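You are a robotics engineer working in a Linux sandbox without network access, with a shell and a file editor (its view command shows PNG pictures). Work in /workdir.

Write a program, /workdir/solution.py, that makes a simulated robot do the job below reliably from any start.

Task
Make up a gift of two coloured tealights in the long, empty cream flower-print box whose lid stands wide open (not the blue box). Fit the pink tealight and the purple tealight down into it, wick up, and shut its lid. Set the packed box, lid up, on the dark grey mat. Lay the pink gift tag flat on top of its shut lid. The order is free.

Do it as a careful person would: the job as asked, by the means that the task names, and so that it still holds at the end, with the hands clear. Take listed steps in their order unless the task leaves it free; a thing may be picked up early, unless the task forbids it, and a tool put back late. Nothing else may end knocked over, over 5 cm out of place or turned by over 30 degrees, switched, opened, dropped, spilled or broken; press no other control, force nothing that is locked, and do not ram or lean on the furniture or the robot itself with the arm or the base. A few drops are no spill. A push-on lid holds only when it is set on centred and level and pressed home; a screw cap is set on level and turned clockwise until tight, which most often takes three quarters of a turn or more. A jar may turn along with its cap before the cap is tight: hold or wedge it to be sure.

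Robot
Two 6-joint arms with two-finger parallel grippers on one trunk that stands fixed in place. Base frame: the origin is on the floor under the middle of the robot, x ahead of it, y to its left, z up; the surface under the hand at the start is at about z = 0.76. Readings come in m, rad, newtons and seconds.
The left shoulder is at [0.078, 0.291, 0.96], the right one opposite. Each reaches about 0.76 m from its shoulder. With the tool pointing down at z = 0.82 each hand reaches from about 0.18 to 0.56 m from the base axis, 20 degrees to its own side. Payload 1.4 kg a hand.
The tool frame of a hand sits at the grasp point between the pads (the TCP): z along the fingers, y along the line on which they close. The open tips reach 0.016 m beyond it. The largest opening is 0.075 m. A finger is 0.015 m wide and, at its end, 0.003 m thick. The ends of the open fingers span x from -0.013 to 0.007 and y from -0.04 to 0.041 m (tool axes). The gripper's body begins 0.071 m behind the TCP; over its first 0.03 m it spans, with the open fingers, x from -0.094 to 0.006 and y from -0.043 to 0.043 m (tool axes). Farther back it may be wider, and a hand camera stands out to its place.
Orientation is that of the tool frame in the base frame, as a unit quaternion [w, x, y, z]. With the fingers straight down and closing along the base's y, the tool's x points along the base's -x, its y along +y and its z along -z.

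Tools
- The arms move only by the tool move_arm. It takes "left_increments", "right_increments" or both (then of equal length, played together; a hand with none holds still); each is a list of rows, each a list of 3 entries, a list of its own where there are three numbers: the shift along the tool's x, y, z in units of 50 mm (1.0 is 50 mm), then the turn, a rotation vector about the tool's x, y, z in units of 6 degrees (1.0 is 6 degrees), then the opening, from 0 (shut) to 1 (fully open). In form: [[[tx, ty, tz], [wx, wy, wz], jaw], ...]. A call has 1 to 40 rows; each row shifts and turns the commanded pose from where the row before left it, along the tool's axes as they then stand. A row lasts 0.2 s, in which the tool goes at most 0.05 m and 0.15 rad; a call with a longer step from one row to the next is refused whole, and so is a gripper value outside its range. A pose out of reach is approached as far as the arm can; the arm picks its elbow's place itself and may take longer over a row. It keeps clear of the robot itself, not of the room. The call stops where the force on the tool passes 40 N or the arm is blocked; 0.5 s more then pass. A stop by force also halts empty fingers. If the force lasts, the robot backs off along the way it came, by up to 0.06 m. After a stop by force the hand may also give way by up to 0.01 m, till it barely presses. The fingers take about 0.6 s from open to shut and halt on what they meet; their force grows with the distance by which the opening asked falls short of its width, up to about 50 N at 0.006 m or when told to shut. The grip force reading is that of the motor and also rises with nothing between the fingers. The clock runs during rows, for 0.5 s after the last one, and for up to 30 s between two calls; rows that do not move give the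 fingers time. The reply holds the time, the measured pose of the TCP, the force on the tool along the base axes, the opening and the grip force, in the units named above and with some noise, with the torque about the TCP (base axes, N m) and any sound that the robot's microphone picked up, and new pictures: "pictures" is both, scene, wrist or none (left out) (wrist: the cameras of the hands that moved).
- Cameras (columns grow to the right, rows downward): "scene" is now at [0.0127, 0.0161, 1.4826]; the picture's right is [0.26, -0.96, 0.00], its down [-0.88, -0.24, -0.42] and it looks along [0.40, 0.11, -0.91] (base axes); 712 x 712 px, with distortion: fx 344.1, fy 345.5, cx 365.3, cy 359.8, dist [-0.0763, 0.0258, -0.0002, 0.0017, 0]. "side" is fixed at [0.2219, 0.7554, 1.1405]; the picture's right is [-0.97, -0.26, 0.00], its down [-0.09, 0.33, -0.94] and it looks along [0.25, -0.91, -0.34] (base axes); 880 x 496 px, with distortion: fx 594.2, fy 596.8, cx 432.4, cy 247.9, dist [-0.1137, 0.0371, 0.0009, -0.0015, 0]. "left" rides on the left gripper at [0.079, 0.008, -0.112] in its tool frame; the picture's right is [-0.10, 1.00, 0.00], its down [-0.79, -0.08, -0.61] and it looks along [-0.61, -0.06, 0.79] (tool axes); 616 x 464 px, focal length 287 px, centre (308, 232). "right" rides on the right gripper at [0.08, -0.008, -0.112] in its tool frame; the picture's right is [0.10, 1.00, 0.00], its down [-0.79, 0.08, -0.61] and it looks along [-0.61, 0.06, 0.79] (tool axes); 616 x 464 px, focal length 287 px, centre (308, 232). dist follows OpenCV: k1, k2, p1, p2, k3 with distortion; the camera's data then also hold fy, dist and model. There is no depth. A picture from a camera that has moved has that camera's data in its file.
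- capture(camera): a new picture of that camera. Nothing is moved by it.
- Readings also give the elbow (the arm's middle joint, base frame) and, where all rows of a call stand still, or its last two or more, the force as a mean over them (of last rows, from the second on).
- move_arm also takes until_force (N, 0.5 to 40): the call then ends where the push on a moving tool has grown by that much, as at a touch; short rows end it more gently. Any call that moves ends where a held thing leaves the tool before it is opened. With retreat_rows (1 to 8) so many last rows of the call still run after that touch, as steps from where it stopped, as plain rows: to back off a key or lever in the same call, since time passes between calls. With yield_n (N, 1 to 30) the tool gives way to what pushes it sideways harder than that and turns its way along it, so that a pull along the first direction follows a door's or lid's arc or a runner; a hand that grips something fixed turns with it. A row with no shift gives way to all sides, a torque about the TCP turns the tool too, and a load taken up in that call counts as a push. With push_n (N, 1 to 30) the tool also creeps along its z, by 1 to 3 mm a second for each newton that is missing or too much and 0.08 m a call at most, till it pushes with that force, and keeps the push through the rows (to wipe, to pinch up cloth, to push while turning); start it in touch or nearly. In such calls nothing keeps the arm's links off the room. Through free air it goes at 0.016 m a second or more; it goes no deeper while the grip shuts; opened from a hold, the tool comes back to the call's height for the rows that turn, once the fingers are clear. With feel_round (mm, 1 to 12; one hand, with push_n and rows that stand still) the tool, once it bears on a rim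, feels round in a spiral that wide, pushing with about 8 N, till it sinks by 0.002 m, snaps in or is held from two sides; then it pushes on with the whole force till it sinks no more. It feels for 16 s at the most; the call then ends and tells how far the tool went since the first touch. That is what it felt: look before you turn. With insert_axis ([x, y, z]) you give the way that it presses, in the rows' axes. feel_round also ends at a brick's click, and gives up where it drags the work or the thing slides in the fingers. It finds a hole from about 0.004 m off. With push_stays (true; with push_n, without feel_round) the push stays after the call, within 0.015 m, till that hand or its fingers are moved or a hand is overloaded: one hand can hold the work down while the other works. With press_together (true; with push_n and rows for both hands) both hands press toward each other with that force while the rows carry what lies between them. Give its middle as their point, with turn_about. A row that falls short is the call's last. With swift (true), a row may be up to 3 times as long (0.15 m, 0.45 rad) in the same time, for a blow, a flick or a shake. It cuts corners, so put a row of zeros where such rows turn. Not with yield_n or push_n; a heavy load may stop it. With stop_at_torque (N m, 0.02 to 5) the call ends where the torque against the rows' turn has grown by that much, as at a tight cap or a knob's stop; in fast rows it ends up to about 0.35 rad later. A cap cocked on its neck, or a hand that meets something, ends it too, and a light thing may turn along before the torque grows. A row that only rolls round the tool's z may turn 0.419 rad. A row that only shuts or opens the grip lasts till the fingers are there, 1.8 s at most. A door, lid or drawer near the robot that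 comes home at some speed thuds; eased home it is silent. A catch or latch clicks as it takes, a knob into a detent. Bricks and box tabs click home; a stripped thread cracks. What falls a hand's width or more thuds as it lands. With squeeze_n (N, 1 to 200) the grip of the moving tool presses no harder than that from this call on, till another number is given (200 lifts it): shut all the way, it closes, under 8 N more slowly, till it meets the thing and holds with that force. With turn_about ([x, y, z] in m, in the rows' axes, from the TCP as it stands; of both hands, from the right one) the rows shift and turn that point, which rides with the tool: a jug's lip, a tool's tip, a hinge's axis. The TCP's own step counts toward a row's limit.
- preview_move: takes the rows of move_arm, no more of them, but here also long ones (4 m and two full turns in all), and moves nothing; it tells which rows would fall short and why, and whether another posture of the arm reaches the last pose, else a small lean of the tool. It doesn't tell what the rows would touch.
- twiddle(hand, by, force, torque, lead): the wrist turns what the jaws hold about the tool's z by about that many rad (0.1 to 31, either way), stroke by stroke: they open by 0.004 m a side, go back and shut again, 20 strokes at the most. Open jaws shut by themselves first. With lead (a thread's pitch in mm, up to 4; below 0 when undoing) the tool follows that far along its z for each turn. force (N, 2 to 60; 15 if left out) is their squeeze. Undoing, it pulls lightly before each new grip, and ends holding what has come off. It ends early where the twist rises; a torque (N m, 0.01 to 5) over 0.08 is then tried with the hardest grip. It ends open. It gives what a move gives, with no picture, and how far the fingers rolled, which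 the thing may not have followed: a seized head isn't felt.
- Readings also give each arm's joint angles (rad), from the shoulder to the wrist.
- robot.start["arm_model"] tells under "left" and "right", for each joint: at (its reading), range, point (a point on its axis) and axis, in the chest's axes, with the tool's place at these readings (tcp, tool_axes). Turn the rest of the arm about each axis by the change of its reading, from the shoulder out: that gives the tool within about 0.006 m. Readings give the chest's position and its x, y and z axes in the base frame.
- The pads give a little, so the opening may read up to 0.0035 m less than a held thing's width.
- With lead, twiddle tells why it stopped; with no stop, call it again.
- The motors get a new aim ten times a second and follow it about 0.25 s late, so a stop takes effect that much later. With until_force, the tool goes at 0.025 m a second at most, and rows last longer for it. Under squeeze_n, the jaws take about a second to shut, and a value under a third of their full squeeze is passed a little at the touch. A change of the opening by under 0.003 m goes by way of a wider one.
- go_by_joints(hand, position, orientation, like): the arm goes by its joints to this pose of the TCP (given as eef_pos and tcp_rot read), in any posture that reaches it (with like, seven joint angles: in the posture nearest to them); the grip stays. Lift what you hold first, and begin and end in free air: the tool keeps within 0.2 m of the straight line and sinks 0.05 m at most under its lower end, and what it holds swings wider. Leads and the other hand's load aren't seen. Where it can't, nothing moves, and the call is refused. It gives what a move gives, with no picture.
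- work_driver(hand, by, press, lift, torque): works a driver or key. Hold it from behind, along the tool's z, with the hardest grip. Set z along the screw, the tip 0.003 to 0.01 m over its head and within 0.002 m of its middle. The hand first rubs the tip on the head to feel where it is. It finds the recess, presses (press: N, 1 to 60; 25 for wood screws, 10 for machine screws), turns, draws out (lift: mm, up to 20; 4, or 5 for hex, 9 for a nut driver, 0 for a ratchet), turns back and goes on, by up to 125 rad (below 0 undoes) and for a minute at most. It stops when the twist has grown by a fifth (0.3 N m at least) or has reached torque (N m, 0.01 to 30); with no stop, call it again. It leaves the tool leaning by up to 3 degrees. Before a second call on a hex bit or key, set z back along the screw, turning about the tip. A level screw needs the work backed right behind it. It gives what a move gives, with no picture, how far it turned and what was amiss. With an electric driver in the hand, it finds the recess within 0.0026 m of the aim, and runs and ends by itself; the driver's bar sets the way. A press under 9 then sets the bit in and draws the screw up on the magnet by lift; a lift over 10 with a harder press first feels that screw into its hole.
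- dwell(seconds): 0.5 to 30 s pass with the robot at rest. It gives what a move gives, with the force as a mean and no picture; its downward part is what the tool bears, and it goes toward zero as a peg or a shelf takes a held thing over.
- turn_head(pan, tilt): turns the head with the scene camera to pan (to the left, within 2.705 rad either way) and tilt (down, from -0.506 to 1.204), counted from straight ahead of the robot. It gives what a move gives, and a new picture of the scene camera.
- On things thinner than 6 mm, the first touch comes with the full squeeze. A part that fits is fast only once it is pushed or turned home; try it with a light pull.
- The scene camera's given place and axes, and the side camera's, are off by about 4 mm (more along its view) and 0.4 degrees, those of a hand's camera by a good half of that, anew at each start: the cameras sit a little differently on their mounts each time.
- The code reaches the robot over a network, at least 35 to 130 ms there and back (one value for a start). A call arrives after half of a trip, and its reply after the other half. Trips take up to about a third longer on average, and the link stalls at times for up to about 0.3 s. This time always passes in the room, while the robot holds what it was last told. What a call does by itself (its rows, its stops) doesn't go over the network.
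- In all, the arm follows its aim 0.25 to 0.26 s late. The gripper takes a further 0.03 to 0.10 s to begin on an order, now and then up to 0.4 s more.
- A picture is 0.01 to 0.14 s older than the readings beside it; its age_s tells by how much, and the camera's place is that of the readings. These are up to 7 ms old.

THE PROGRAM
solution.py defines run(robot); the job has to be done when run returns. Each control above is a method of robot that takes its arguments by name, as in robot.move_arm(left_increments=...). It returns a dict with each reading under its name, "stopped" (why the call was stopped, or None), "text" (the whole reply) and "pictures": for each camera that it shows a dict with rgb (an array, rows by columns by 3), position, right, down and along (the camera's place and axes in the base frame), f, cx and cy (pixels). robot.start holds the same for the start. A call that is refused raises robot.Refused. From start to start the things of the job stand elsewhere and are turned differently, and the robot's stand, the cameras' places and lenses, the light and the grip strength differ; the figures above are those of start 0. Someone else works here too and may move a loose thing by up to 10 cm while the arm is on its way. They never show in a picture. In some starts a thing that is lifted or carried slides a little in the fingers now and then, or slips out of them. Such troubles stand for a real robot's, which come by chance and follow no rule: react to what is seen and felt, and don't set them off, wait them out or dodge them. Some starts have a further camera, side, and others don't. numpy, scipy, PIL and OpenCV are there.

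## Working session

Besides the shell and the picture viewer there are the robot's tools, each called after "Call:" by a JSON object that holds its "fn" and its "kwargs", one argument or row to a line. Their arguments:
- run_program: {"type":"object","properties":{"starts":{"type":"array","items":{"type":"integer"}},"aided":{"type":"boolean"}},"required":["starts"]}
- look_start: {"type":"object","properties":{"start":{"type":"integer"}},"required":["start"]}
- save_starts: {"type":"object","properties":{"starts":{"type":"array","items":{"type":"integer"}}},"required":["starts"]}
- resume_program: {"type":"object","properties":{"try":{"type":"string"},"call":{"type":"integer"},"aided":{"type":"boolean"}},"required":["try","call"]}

Start 0 reads:
t: 0.0
left_eef_pos: [0.2965, 0.1519, 0.997]
left_tcp_rot: [0.001, 0.0, 1.0, -0.004]
left_ft_force: [0.0, 1.1, -0.8]
left_torque: [0.02, 0.01, -0.02]
left_grip_width: 0.0749
left_grasp_force: 0.2
left_joint angles: [0.482, 0.168, 0.0, 1.576, 1.393, 1.564, 0.482]
left_elbow: [0.1191, 0.2686, 1.2191]
right_eef_pos: [0.2779, -0.4368, 0.9574]
right_tcp_rot: [-0.004, 0.001, 1.0, -0.005]
right_ft_force: [0.2, 0.7, 1.0]
right_torque: [-0.02, -0.03, 0.0]
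right_grip_width: 0.0752
right_grasp_force: 0.0
right_joint angles: [-0.475, 0.094, 0.0, 1.817, 1.232, 1.583, -0.473]
right_elbow: [0.1013, -0.3237, 1.222]
chest position: [0.0001, -0.0, 0.9599]
chest axes: [[1.0, -0.0002, 0.0], [0.0002, 1.0, 0.0], [0.0, 0.0, 1.0]]
head pan, tilt: [0.269, 1.14]
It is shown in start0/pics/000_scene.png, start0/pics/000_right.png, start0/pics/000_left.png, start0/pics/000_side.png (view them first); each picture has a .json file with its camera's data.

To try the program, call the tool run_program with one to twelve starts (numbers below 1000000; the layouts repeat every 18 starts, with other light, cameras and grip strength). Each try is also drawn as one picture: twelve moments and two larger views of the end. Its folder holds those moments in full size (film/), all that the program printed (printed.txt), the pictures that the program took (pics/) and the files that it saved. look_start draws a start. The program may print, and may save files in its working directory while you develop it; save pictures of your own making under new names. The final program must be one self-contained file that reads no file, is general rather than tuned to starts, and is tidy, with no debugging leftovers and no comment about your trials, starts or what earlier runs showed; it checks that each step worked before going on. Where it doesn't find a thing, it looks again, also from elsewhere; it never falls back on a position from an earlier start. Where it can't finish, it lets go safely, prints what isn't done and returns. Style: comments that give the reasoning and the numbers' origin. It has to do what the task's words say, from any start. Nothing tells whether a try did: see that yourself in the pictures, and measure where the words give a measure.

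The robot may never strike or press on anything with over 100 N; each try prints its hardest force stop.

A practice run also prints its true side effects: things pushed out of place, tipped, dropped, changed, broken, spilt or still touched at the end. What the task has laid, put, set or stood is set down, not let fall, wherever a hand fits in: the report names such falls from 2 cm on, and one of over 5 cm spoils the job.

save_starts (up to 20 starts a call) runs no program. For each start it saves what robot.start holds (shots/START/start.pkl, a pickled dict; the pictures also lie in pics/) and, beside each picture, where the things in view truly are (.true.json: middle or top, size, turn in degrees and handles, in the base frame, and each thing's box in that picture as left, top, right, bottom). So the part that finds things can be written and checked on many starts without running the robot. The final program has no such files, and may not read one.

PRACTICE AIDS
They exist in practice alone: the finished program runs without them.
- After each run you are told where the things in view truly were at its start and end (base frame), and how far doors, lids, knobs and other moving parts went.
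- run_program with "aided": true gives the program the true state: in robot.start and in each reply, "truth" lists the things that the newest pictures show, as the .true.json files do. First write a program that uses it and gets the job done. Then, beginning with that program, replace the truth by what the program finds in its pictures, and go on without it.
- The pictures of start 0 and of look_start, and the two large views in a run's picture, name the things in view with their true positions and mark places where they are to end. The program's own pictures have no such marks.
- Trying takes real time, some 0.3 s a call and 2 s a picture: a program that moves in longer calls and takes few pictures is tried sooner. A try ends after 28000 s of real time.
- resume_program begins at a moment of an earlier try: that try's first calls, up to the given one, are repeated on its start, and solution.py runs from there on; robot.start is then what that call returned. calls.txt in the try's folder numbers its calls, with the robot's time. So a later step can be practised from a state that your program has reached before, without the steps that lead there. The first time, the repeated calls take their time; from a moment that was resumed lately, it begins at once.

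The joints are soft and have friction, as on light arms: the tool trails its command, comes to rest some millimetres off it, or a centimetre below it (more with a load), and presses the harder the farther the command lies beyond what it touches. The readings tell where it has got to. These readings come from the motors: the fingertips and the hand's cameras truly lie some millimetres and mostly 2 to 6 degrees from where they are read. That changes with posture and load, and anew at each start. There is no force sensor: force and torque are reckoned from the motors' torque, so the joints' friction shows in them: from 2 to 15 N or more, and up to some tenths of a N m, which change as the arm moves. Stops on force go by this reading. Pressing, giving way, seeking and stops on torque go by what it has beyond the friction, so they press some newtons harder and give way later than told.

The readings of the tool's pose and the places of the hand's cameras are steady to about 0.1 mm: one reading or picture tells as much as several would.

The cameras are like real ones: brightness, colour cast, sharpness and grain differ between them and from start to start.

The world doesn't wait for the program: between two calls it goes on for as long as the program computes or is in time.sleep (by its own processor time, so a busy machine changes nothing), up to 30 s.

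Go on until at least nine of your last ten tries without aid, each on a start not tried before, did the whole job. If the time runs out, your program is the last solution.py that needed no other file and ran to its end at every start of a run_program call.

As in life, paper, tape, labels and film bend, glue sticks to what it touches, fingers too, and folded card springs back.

```bash
cd /workdir; ls -laR . | head -50; cat start0/pics/*.json; nproc; free -g; python3 -c "import cv2, scipy, numpy; print(cv2.__version__, scipy.__version__, numpy.__version__)"; pip list 2>/dev/null
```

```text
.:
total 16
drwxr-xr-x  4 agent agent 4096 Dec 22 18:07 .
drwxr-xr-x 22 root  root  4096 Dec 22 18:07 ..
drwxr-xr-x  2 agent agent 4096 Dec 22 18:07 pics
drwxr-xr-x  3 agent agent 4096 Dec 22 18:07 start0

./pics:
total 8
drwxr-xr-x 2 agent agent 4096 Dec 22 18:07 .
drwxr-xr-x 4 agent agent 4096 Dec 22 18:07 ..

./start0:
total 12
drwxr-xr-x 3 agent agent 4096 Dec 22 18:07 .
drwxr-xr-x 4 agent agent 4096 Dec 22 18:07 ..
drwxr-xr-x 2 agent agent 4096 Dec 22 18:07 pics

./start0/pics:
total 1880
drwxr-xr-x 2 agent agent   4096 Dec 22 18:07 .
drwxr-xr-x 3 agent agent   4096 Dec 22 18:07 ..
-rw-r--r-- 1 agent agent    199 Jan  1  1970 000_left.json
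-rw-r--r-- 1 agent agent 377882 Jan  1  1970 000_left.png
-rw-r--r-- 1 agent agent    198 Jan  1  1970 000_right.json
-rw-r--r-- 1 agent agent 331196 Jan  1  1970 000_right.png
-rw-r--r-- 1 agent agent    277 Jan  1  1970 000_scene.json
-rw-r--r-- 1 agent agent 654684 Jan  1  1970 000_scene.png
-rw-r--r-- 1 agent agent    277 Jan  1  1970 000_side.json
-rw-r--r-- 1 agent agent 532241 Jan  1  1970 000_side.png
{"position": [0.2173, 0.1611, 1.1079], "right": [0.0972, 0.9952, -0.0089], "down": [0.7859, -0.0713, 0.6142], "along": [0.6106, -0.0667, -0.7891], "f": 287.3, "cx": 308.0, "cy": 232.0, "age_s": 0.04}{"position": [0.1996, -0.4436, 1.0704], "right": [-0.0965, 0.9953, -0.0094], "down": [0.7911, 0.0825, 0.6062], "along": [0.604, 0.0511, -0.7953], "f": 287.3, "cx": 308.0, "cy": 232.0, "age_s": 0.05}{"position": [0.0127, 0.0161, 1.4826], "right": [0.2649, -0.9643, 0.0], "down": [-0.8759, -0.2406, -0.4182], "along": [0.4033, 0.1108, -0.9084], "f": 344.1, "cx": 365.3, "cy": 359.8, "fy": 345.5, "dist": [-0.0763, 0.0258, -0.0002, 0.0017, 0], "model": "radial", "age_s": 0.025}{"position": [0.2219, 0.7554, 1.1405], "right": [-0.9652, -0.2614, 0.0], "down": [-0.0896, 0.331, -0.9394], "along": [0.2455, -0.9067, -0.3429], "f": 594.2, "cx": 432.4, "cy": 247.9, "fy": 596.8, "dist": [-0.1137, 0.0371, 0.0009, -0.0015, 0], "model": "radial", "age_s": 0.029}2
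               total        used        free      shared  buff/cache   available
Mem:               3           0           3           0           0           3
Swap:              0           0           0
4.12.0 1.16.1 2.3.5
```

View /workdir/start0/pics/000_scene.png

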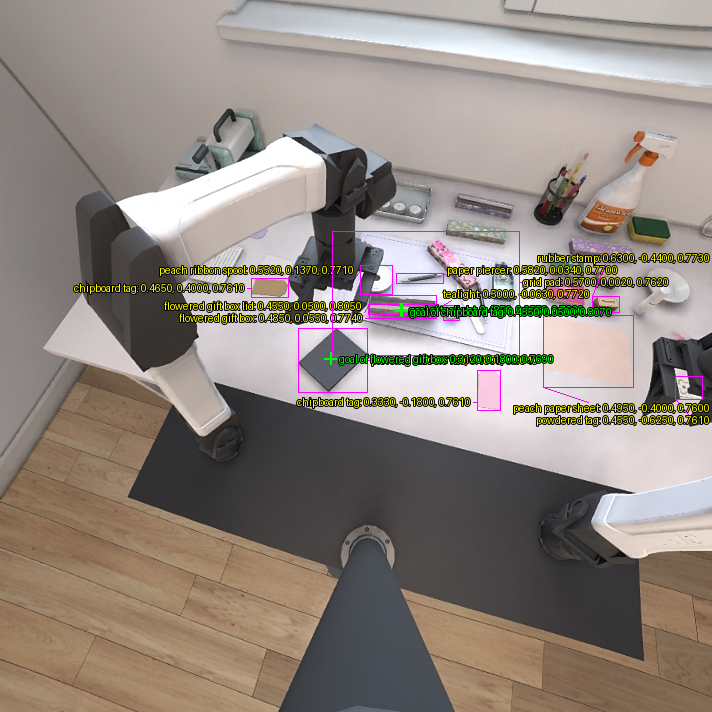

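View /workdir/start0/pics/000_right.png

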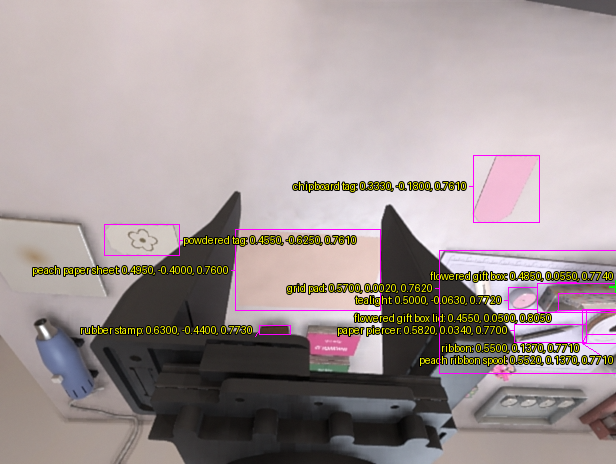

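View /workdir/start0/pics/000_left.png

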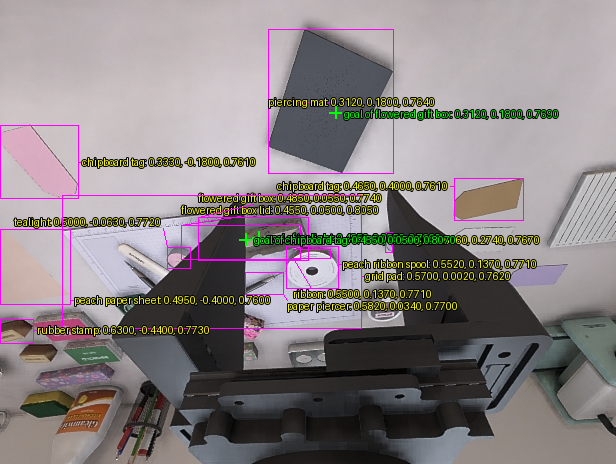

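View /workdir/start0/pics/000_side.png

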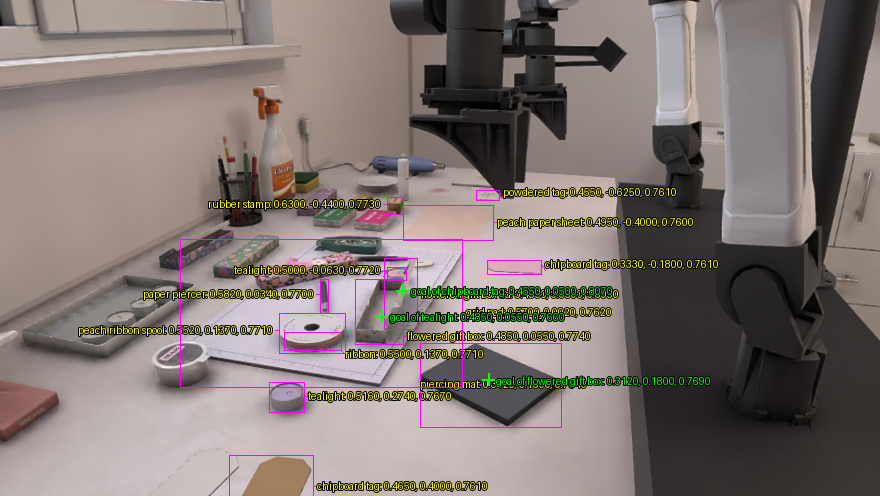

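Call:
{"fn": "save_starts", "kwargs": {
  "starts": [0,1,2,3,4,5,6,7,8,9,10,11,12,13,14,15,16,17]
}}

```text
shots/0: start.pkl, pics/000_scene.true.json, pics/000_right.true.json, pics/000_left.true.json, pics/000_side.true.json
shots/1: start.pkl, pics/000_scene.true.json, pics/000_right.true.json, pics/000_left.true.json, pics/000_side.true.json
shots/2: start.pkl, pics/000_scene.true.json, pics/000_right.true.json, pics/000_left.true.json, pics/000_side.true.json
shots/3: start.pkl, pics/000_scene.true.json, pics/000_right.true.json, pics/000_left.true.json, pics/000_side.true.json
shots/4: start.pkl, pics/000_scene.true.json, pics/000_right.true.json, pics/000_left.true.json, pics/000_side.true.json
shots/5: start.pkl, pics/000_scene.true.json, pics/000_right.true.json, pics/000_left.true.json, pics/000_side.true.json
shots/6: start.pkl, pics/000_scene.true.json, pics/000_right.true.json, pics/000_left.true.json, pics/000_side.true.json
shots/7: start.pkl, pics/000_scene.true.json, pics/000_right.true.json, pics/000_left.true.json, pics/000_side.true.json
shots/8: start.pkl, pics/000_scene.true.json, pics/000_right.true.json, pics/000_left.true.json, pics/000_side.true.json
shots/9: start.pkl, pics/000_scene.true.json, pics/000_right.true.json, pics/000_left.true.json, pics/000_side.true.json
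shots/10: start.pkl, pics/000_scene.true.json, pics/000_right.true.json, pics/000_left.true.json, pics/000_side.true.json
shots/11: start.pkl, pics/000_scene.true.json, pics/000_right.true.json, pics/000_left.true.json, pics/000_side.true.json
shots/12: start.pkl, pics/000_scene.true.json, pics/000_right.true.json, pics/000_left.true.json, pics/000_side.true.json
shots/13: start.pkl, pics/000_scene.true.json, pics/000_right.true.json, pics/000_left.true.json, pics/000_side.true.json
shots/14: start.pkl, pics/000_scene.true.json, pics/000_right.true.json, pics/000_left.true.json, pics/000_side.true.json
shots/15: start.pkl, pics/000_scene.true.json, pics/000_right.true.json, pics/000_left.true.json, pics/000_side.true.json
shots/16: start.pkl, pics/000_scene.true.json, pics/000_right.true.json, pics/000_left.true.json, pics/000_side.true.json
shots/17: start.pkl, pics/000_scene.true.json, pics/000_right.true.json, pics/000_left.true.json, pics/000_side.true.json
```

```bash
cd /workdir; ls shots/0 shots/0/pics; for c in scene left right side; do echo $c; cat shots/0/pics/000_$c.true.json; echo; done; python3 -c "
import pickle
d=pickle.load(open('shots/0/start.pkl','rb'))
for k,v in d.items():
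    if k=='pictures':
        for c,p in v.items(): print(c,{a:(b if a!='rgb' else b.shape) for a,b in p.items()})
    else: print(k,repr(v))
"
```

```text
shots/0:
pics
start.pkl

shots/0/pics:
000_left.json
000_left.png
000_left.true.json
000_right.json
000_right.png
000_right.true.json
000_scene.json
000_scene.png
000_scene.true.json
000_side.json
000_side.png
000_side.true.json
scene
{"time_s": 0.0, "things": [{"name": "tealight", "centre": [0.5, -0.063, 0.772], "size": [0.036, 0.036, 0.015], "yaw": -110.0, "tilt": 0, "foot_top_z": [0.765, 0.78], "box": [443, 305, 459, 320]}, {"name": "flowered gift box", "top": [0.485, 0.055, 0.766], "size": [0.159, 0.038], "yaw": 99.0}, {"name": "tealight", "centre": [0.516, 0.274, 0.767], "size": [0.036, 0.036, 0.015], "yaw": -159.0, "tilt": 0, "foot_top_z": [0.76, 0.775]}, {"name": "flowered gift box lid", "centre": [0.455, 0.05, 0.805], "handles": [[0.446, 0.049, 0.819]], "moves": "turns", "axis": [0.16, -0.99, 0.0], "pivot": [0.466, 0.052, 0.785], "now": 120.2, "shut_open": [0.0, 135.0], "box": [368, 304, 438, 314]}, {"name": "flowered gift box", "centre": [0.485, 0.055, 0.774], "size": [0.162, 0.04, 0.019], "yaw": 99.0, "tilt": 0, "foot_top_z": [0.765, 0.784], "box": [369, 295, 436, 318]}, {"name": "piercing mat", "top": [0.312, 0.18, 0.769], "size": [0.116, 0.09], "yaw": 148.0}, {"name": "chipboard tag", "centre": [0.333, -0.18, 0.761], "size": [0.09, 0.05, 0.001], "yaw": 6.0, "tilt": 0, "foot_top_z": [0.76, 0.761], "box": [477, 370, 500, 410]}, {"name": "piercing mat", "centre": [0.312, 0.18, 0.764], "size": [0.125, 0.1, 0.009], "yaw": 152.0, "tilt": 0, "foot_top_z": [0.76, 0.769], "box": [298, 328, 367, 392]}, {"name": "peach paper sheet", "centre": [0.495, -0.4, 0.76], "corners": [[0.573, -0.502, 0.76], [0.565, -0.293, 0.76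], [0.417, -0.298, 0.761], [0.425, -0.508, 0.76]], "top_z": 0.761, "own_corners": [[0.417, -0.298, 0.761], [0.425, -0.508, 0.76], [0.573, -0.502, 0.76], [0.565, -0.293, 0.76]], "lies_open": 1.0, "box": [543, 315, 633, 387]}, {"name": "powdered tag", "centre": [0.455, -0.625, 0.761], "size": [0.09, 0.05, 0.001], "yaw": -85.0, "tilt": 0, "foot_top_z": [0.76, 0.761], "box": [675, 376, 702, 399]}, {"name": "ribbon", "centre": [0.55, 0.137, 0.771], "corners": [[0.585, 0.152, 0.776], [0.536, 0.171, 0.766], [0.518, 0.12, 0.776], [0.565, 0.103, 0.776]], "top_z": 0.776, "own_corners": [[0.52, 0.152, 0.776], [0.52, 0.152, 0.767], [0.531, 0.107, 0.767], [0.53, 0.107, 0.776]], "lies_open": 0.13}, {"name": "peach ribbon spool", "centre": [0.552, 0.137, 0.771], "size": [0.083, 0.083, 0.013], "yaw": -90.0, "tilt": 0, "foot_top_z": [0.765, 0.778], "box": [360, 265, 392, 294]}, {"name": "chipboard tag", "centre": [0.465, 0.4, 0.761], "size": [0.09, 0.05, 0.001], "yaw": -82.0, "tilt": 0, "foot_top_z": [0.76, 0.761], "box": [251, 278, 288, 297]}, {"name": "grid pad", "centre": [0.57, 0.002, 0.762], "size": [0.433, 0.279, 0.005], "yaw": -90.0, "tilt": 0, "foot_top_z": [0.76, 0.765], "box": [332, 231, 519, 355]}, {"name": "paper piercer", "centre": [0.582, 0.034, 0.77], "size": [0.133, 0.01, 0.01], "yaw": -64.0, "tilt": 0, "foot_top_z": [0.765, 0.775], "box": [396, 273, 443, 283]}, {"name": "rubber stamp", "centre": [0.63, -0.44, 0.773], "size": [0.05, 0.028, 0.026], "yaw": -80.0, "tilt": 0, "foot_top_z": [0.76, 0.786], "box": [592, 296, 619, 312]}]}
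left
{"time_s": 0.0, "things": [{"name": "tealight", "centre": [0.5, -0.063, 0.772], "size": [0.036, 0.036, 0.015], "yaw": -110.0, "tilt": 0, "foot_top_z": [0.765, 0.78], "box": [167, 247, 190, 268]}, {"name": "flowered gift box", "top": [0.485, 0.055, 0.766], "size": [0.159, 0.038], "yaw": 99.0}, {"name": "tealight", "centre": [0.516, 0.274, 0.767], "size": [0.036, 0.036, 0.015], "yaw": -159.0, "tilt": 0, "foot_top_z": [0.76, 0.775], "box": [385, 232, 392, 252]}, {"name": "flowered gift box lid", "centre": [0.455, 0.05, 0.805], "handles": [[0.446, 0.049, 0.819]], "moves": "turns", "axis": [0.16, -0.99, 0.0], "pivot": [0.466, 0.052, 0.785], "now": 120.2, "shut_open": [0.0, 135.0], "box": [181, 225, 300, 259]}, {"name": "flowered gift box", "centre": [0.485, 0.055, 0.774], "size": [0.162, 0.04, 0.019], "yaw": 99.0, "tilt": 0, "foot_top_z": [0.765, 0.784], "box": [198, 217, 308, 260]}, {"name": "piercing mat", "top": [0.312, 0.18, 0.769], "size": [0.116, 0.09], "yaw": 148.0}, {"name": "chipboard tag", "centre": [0.333, -0.18, 0.761], "size": [0.09, 0.05, 0.001], "yaw": 6.0, "tilt": 0, "foot_top_z": [0.76, 0.761], "box": [0, 125, 78, 198]}, {"name": "piercing mat", "centre": [0.312, 0.18, 0.764], "size": [0.125, 0.1, 0.009], "yaw": 152.0, "tilt": 0, "foot_top_z": [0.76, 0.769], "box": [268, 29, 393, 173]}, {"name": "peach paper sheet", "centre": [0.495, -0.4, 0.76], "corners": [[0.573, -0.502, 0.76], [0.565, -0.293, 0.76], [0.417, -0.298, 0.761], [0.425, -0.508, 0.76]], "top_z": 0.761, "own_corners": [[0.417, -0.298, 0.761], [0.425, -0.508, 0.76], [0.573, -0.502, 0.76], [0.565, -0.293, 0.76]], "lies_open": 1.0, "box": [0, 229, 70, 304]}, {"name": "powdered tag", "centre": [0.455, -0.625, 0.761], "size": [0.09, 0.05, 0.001], "yaw": -85.0, "tilt": 0, "foot_top_z": [0.76, 0.761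]}, {"name": "ribbon", "centre": [0.55, 0.137, 0.771], "corners": [[0.585, 0.152, 0.776], [0.536, 0.171, 0.766], [0.518, 0.12, 0.776], [0.565, 0.103, 0.776]], "top_z": 0.776, "own_corners": [[0.52, 0.152, 0.776], [0.52, 0.152, 0.767], [0.531, 0.107, 0.767], [0.53, 0.107, 0.776]], "lies_open": 0.13, "box": [293, 249, 330, 258]}, {"name": "peach ribbon spool", "centre": [0.552, 0.137, 0.771], "size": [0.083, 0.083, 0.013], "yaw": -90.0, "tilt": 0, "foot_top_z": [0.765, 0.778], "box": [286, 246, 338, 288]}, {"name": "chipboard tag", "centre": [0.465, 0.4, 0.761], "size": [0.09, 0.05, 0.001], "yaw": -82.0, "tilt": 0, "foot_top_z": [0.76, 0.761], "box": [454, 178, 523, 220]}, {"name": "grid pad", "centre": [0.57, 0.002, 0.762], "size": [0.433, 0.279, 0.005], "yaw": -90.0, "tilt": 0, "foot_top_z": [0.76, 0.765], "box": [62, 195, 361, 328]}, {"name": "paper piercer", "centre": [0.582, 0.034, 0.77], "size": [0.133, 0.01, 0.01], "yaw": -64.0, "tilt": 0, "foot_top_z": [0.765, 0.775], "box": [245, 272, 283, 294]}, {"name": "rubber stamp", "centre": [0.63, -0.44, 0.773], "size": [0.05, 0.028, 0.026], "yaw": -80.0, "tilt": 0, "foot_top_z": [0.76, 0.786], "box": [0, 319, 33, 343]}]}
right
{"time_s": 0.0, "things": [{"name": "tealight", "centre": [0.5, -0.063, 0.772], "size": [0.036, 0.036, 0.015], "yaw": -110.0, "tilt": 0, "foot_top_z": [0.765, 0.78], "box": [508, 287, 537, 309]}, {"name": "flowered gift box", "top": [0.485, 0.055, 0.766], "size": [0.159, 0.038], "yaw": 99.0}, {"name": "tealight", "centre": [0.516, 0.274, 0.767], "size": [0.036, 0.036, 0.015], "yaw": -159.0, "tilt": 0, "foot_top_z": [0.76, 0.775]}, {"name": "flowered gift box lid", "centre": [0.455, 0.05, 0.805], "handles": [[0.446, 0.049, 0.819]], "moves": "turns", "axis": [0.16, -0.99, 0.0], "pivot": [0.466, 0.052,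 0.785], "now": 120.2, "shut_open": [0.0, 135.0], "box": [558, 293, 616, 310]}, {"name": "flowered gift box", "centre": [0.485, 0.055, 0.774], "size": [0.162, 0.04, 0.019], "yaw": 99.0, "tilt": 0, "foot_top_z": [0.765, 0.784], "box": [537, 283, 616, 312]}, {"name": "piercing mat", "top": [0.312, 0.18, 0.769], "size": [0.116, 0.09], "yaw": 148.0}, {"name": "chipboard tag", "centre": [0.333, -0.18, 0.761], "size": [0.09, 0.05, 0.001], "yaw": 6.0, "tilt": 0, "foot_top_z": [0.76, 0.761], "box": [473, 155, 539, 222]}, {"name": "piercing mat", "centre": [0.312, 0.18, 0.764], "size": [0.125, 0.1, 0.009], "yaw": 152.0, "tilt": 0, "foot_top_z": [0.76, 0.769]}, {"name": "peach paper sheet", "centre": [0.495, -0.4, 0.76], "corners": [[0.573, -0.502, 0.76], [0.565, -0.293, 0.76], [0.417, -0.298, 0.761], [0.425, -0.508, 0.76]], "top_z": 0.761, "own_corners": [[0.417, -0.298, 0.761], [0.425, -0.508, 0.76], [0.573, -0.502, 0.76], [0.565, -0.293, 0.76]], "lies_open": 1.0, "box": [235, 229, 380, 310]}, {"name": "powdered tag", "centre": [0.455, -0.625, 0.761], "size": [0.09, 0.05, 0.001], "yaw": -85.0, "tilt": 0, "foot_top_z": [0.76, 0.761], "box": [104, 224, 179, 255]}, {"name": "ribbon", "centre": [0.55, 0.137, 0.771], "corners": [[0.585, 0.152, 0.776], [0.536, 0.171, 0.766], [0.518, 0.12, 0.776], [0.565, 0.103, 0.776]], "top_z": 0.776, "own_corners": [[0.52, 0.152, 0.776], [0.52, 0.152, 0.767], [0.531, 0.107, 0.767], [0.53, 0.107, 0.776]], "lies_open": 0.13, "box": [586, 310, 616, 334]}, {"name": "peach ribbon spool", "centre": [0.552, 0.137, 0.771], "size": [0.083, 0.083, 0.013], "yaw": -90.0, "tilt": 0, "foot_top_z": [0.765, 0.778], "box": [582, 309, 616, 343]}, {"name": "chipboard tag", "centre": [0.465, 0.4, 0.761], "size": [0.09, 0.05, 0.001], "yaw": -82.0, "tilt": 0, "foot_top_z":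 [0.76, 0.761]}, {"name": "grid pad", "centre": [0.57, 0.002, 0.762], "size": [0.433, 0.279, 0.005], "yaw": -90.0, "tilt": 0, "foot_top_z": [0.76, 0.765], "box": [439, 250, 616, 373]}, {"name": "paper piercer", "centre": [0.582, 0.034, 0.77], "size": [0.133, 0.01, 0.01], "yaw": -64.0, "tilt": 0, "foot_top_z": [0.765, 0.775], "box": [514, 324, 586, 342]}, {"name": "rubber stamp", "centre": [0.63, -0.44, 0.773], "size": [0.05, 0.028, 0.026], "yaw": -80.0, "tilt": 0, "foot_top_z": [0.76, 0.786], "box": [259, 325, 290, 334]}]}
side
{"time_s": 0.0, "things": [{"name": "tealight", "centre": [0.5, -0.063, 0.772], "size": [0.036, 0.036, 0.015], "yaw": -110.0, "tilt": 0, "foot_top_z": [0.765, 0.78], "box": [387, 267, 406, 280]}, {"name": "flowered gift box", "top": [0.485, 0.055, 0.766], "size": [0.159, 0.038], "yaw": 99.0}, {"name": "tealight", "centre": [0.516, 0.274, 0.767], "size": [0.036, 0.036, 0.015], "yaw": -159.0, "tilt": 0, "foot_top_z": [0.76, 0.775], "box": [269, 382, 304, 412]}, {"name": "flowered gift box lid", "centre": [0.455, 0.05, 0.805], "handles": [[0.446, 0.049, 0.819]], "moves": "turns", "axis": [0.16, -0.99, 0.0], "pivot": [0.466, 0.052, 0.785], "now": 120.2, "shut_open": [0.0, 135.0], "box": [384, 258, 417, 329]}, {"name": "flowered gift box", "centre": [0.485, 0.055, 0.774], "size": [0.162, 0.04, 0.019], "yaw": 99.0, "tilt": 0, "foot_top_z": [0.765, 0.784], "box": [355, 279, 403, 344]}, {"name": "piercing mat", "top": [0.312, 0.18, 0.769], "size": [0.116, 0.09], "yaw": 148.0}, {"name": "chipboard tag", "centre": [0.333, -0.18, 0.761], "size": [0.09, 0.05, 0.001], "yaw": 6.0, "tilt": 0, "foot_top_z": [0.76, 0.761], "box": [487, 260, 541, 274]}, {"name": "piercing mat", "centre": [0.312, 0.18, 0.764], "size": [0.125, 0.1, 0.009], "yaw": 152.0, "tilt": 0, "foot_top_z":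 [0.76, 0.769], "box": [420, 343, 561, 427]}, {"name": "peach paper sheet", "centre": [0.495, -0.4, 0.76], "corners": [[0.573, -0.502, 0.76], [0.565, -0.293, 0.76], [0.417, -0.298, 0.761], [0.425, -0.508, 0.76]], "top_z": 0.761, "own_corners": [[0.417, -0.298, 0.761], [0.425, -0.508, 0.76], [0.573, -0.502, 0.76], [0.565, -0.293, 0.76]], "lies_open": 1.0, "box": [403, 205, 493, 240]}, {"name": "powdered tag", "centre": [0.455, -0.625, 0.761], "size": [0.09, 0.05, 0.001], "yaw": -85.0, "tilt": 0, "foot_top_z": [0.76, 0.761], "box": [476, 190, 499, 200]}, {"name": "ribbon", "centre": [0.55, 0.137, 0.771], "corners": [[0.585, 0.152, 0.776], [0.536, 0.171, 0.766], [0.518, 0.12, 0.776], [0.565, 0.103, 0.776]], "top_z": 0.776, "own_corners": [[0.52, 0.152, 0.776], [0.52, 0.152, 0.767], [0.531, 0.107, 0.767], [0.53, 0.107, 0.776]], "lies_open": 0.13, "box": [284, 332, 341, 350]}, {"name": "peach ribbon spool", "centre": [0.552, 0.137, 0.771], "size": [0.083, 0.083, 0.013], "yaw": -90.0, "tilt": 0, "foot_top_z": [0.765, 0.778], "box": [279, 313, 345, 353]}, {"name": "chipboard tag", "centre": [0.465, 0.4, 0.761], "size": [0.09, 0.05, 0.001], "yaw": -82.0, "tilt": 0, "foot_top_z": [0.76, 0.761], "box": [229, 455, 313, 517]}, {"name": "grid pad", "centre": [0.57, 0.002, 0.762], "size": [0.433, 0.279, 0.005], "yaw": -90.0, "tilt": 0, "foot_top_z": [0.76, 0.765], "box": [180, 239, 462, 387]}, {"name": "paper piercer", "centre": [0.582, 0.034, 0.77], "size": [0.133, 0.01, 0.01], "yaw": -64.0, "tilt": 0, "foot_top_z": [0.765, 0.775], "box": [320, 279, 328, 313]}, {"name": "rubber stamp", "centre": [0.63, -0.44, 0.773], "size": [0.05, 0.028, 0.026], "yaw": -80.0, "tilt": 0, "foot_top_z": [0.76, 0.786], "box": [387, 197, 403, 214]}]}
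stopped None
text 't: 0.0\nleft_eef_pos: [0.2965, 0.1519, 0.997]\nleft_tcp_rot: [0.001, 0.0, 1.0, -0.004]\nleft_ft_force: [0.0, 1.1, -0.8]\nleft_torque: [0.02, 0.01, -0.02]\nleft_grip_width: 0.0749\nleft_grasp_force: 0.2\nleft_joint angles: [0.482, 0.168, 0.0, 1.576, 1.393, 1.564, 0.482]\nleft_elbow: [0.1191, 0.2686, 1.2191]\nright_eef_pos: [0.2779, -0.4368, 0.9574]\nright_tcp_rot: [-0.004, 0.001, 1.0, -0.005]\nright_ft_force: [0.2, 0.7, 1.0]\nright_torque: [-0.02, -0.03, 0.0]\nright_grip_width: 0.0752\nright_grasp_force: 0.0\nright_joint angles: [-0.475, 0.094, 0.0, 1.817, 1.232, 1.583, -0.473]\nright_elbow: [0.1013, -0.3237, 1.222]\nchest position: [0.0001, -0.0, 0.9599]\nchest axes: [[1.0, -0.0002, 0.0], [0.0002, 1.0, 0.0], [0.0, 0.0, 1.0]]\nhead pan, tilt: [0.269, 1.14]'
t 0.0
left_eef_pos [0.2965, 0.1519, 0.997]
left_tcp_rot [0.001, 0.0, 1.0, -0.004]
left_ft_force [0.0, 1.1, -0.8]
left_torque [0.02, 0.01, -0.02]
left_grip_width 0.0749
left_grasp_force 0.2
left_joint angles [0.482, 0.168, 0.0, 1.576, 1.393, 1.564, 0.482]
left_elbow [0.1191, 0.2686, 1.2191]
right_eef_pos [0.2779, -0.4368, 0.9574]
right_tcp_rot [-0.004, 0.001, 1.0, -0.005]
right_ft_force [0.2, 0.7, 1.0]
right_torque [-0.02, -0.03, 0.0]
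right_grip_width 0.0752
right_grasp_force 0.0
right_joint angles [-0.475, 0.094, 0.0, 1.817, 1.232, 1.583, -0.473]
right_elbow [0.1013, -0.3237, 1.222]
chest position [0.0001, -0.0, 0.9599]
chest axes [[1.0, -0.0002, 0.0], [0.0002, 1.0, 0.0], [0.0, 0.0, 1.0]]
head pan, tilt [0.269, 1.14]
scene {'position': array([0.0127, 0.0161, 1.4826]), 'right': array([ 0.2649, -0.9643,  0.    ]), 'down': array([-0.8759, -0.2406, -0.4182]), 'along': array([ 0.4033,  0.1108, -0.9084]), 'f': 344.1, 'cx': 365.3, 'cy': 359.8, 'fy': 345.5, 'dist': array([-0.0763,  0.0258, -0.0002,  0.0017,  0.    ]), 'model': 'radial', 'age_s': 0.025, 'rgb': (712, 712, 3)}
right {'position': array([ 0.1996, -0.4436,  1.0704]), 'right': array([-0.0965,  0.9953, -0.0094]), 'down': array([0.7911, 0.0825, 0.6062]), 'along': array([ 0.604 ,  0.0511, -0.7953]), 'f': 287.3, 'cx': 308.0, 'cy': 232.0, 'age_s': 0.05, 'rgb': (464, 616, 3)}
left {'position': array([0.2173, 0.1611, 1.1079]), 'right': array([ 0.0972,  0.9952, -0.0089]), 'down': array([ 0.7859, -0.0713,  0.6142]), 'along': array([ 0.6106, -0.0667, -0.7891]), 'f': 287.3, 'cx': 308.0, 'cy': 232.0, 'age_s': 0.04, 'rgb': (464, 616, 3)}
side {'position': array([0.2219, 0.7554, 1.1405]), 'right': array([-0.9652, -0.2614,  0.    ]), 'down': array([-0.0896,  0.331 , -0.9394]), 'along': array([ 0.2455, -0.9067, -0.3429]), 'f': 594.2, 'cx': 432.4, 'cy': 247.9, 'fy': 596.8, 'dist': array([-0.1137,  0.0371,  0.0009, -0.0015,  0.    ]), 'model': 'radial', 'age_s': 0.029, 'rgb': (496, 880, 3)}
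arm_model {'left': {'at': [0.48154, 0.16825, 0.0, 1.57516, 1.39312, 1.56364, 0.48189], 'range': [[-2.58309, 3.01942], [-1.53589, 2.05949], [0.0, 0.0], [0.03491, 3.05433], [-1.53589, 1.53589], [0.03491, 3.10669], [-2.05949, 2.05949]], 'point': [[0.06, 0.3, -0.0409], [0.0777, 0.2907, 0.0], [0.0777, 0.2907, 0.0], [0.1169, 0.2702, 0.2603], [0.34, 0.1537, 0.2773], [0.3753, 0.1352, 0.2035], [0.3403, 0.1532, 0.168]], 'axis': [[0.0, 0.0, -1.0], [0.4631, 0.8863, 0.0], [0.0, 0.0, 0.0], [0.4631, 0.8863, 0.0], [0.4631, 0.8863, 0.0], [0.8863, -0.4631, 0.0051], [-0.0012, 0.0087, 1.0]], 'slides': [False, False, False, False, False, False, False], 'tcp': [0.2965, 0.1521, 0.0369], 'tool_axes': [[-1.0, -0.0004, -0.0012], [-0.0004, 1.0, -0.0087], [0.0012, -0.0087, -1.0]]}, 'right': {'at': [-0.47456, 0.09512, 0.0, 1.81636, 1.23185, 1.58249, -0.47386], 'range': [[-2.58309, 3.01942], [-1.53589, 2.05949], [0.0, 0.0], [0.03491, 3.05433], [-1.53589, 1.53589], [0.03491, 3.10669], [-2.05949, 2.05949]], 'point': [[0.06, -0.3, -0.0409], [0.0778, -0.3091, 0.0], [0.0778, -0.3091, 0.0], [0.1001, -0.3206, 0.2628], [0.3233, -0.4352, 0.2375], [0.3584, -0.4532, 0.1634], [0.323, -0.4355, 0.1282]], 'axis': [[0.0, 0.0, 1.0], [0.4569, 0.8895, 0.0], [0.0, 0.0, 0.0], [0.4569, 0.8895, 0.0], [0.4569, 0.8895, 0.0], [-0.8895, 0.4569, 0.0018], [-0.0069, -0.0096, -0.9999]], 'slides': [False, False, False, False, False, False, False], 'tcp': [0.2781, -0.4368, -0.0025], 'tool_axes': [[-1.0, 0.0007, 0.0069], [0.0006, 1.0, -0.0097], [-0.0069, -0.0096, -0.9999]]}}
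```

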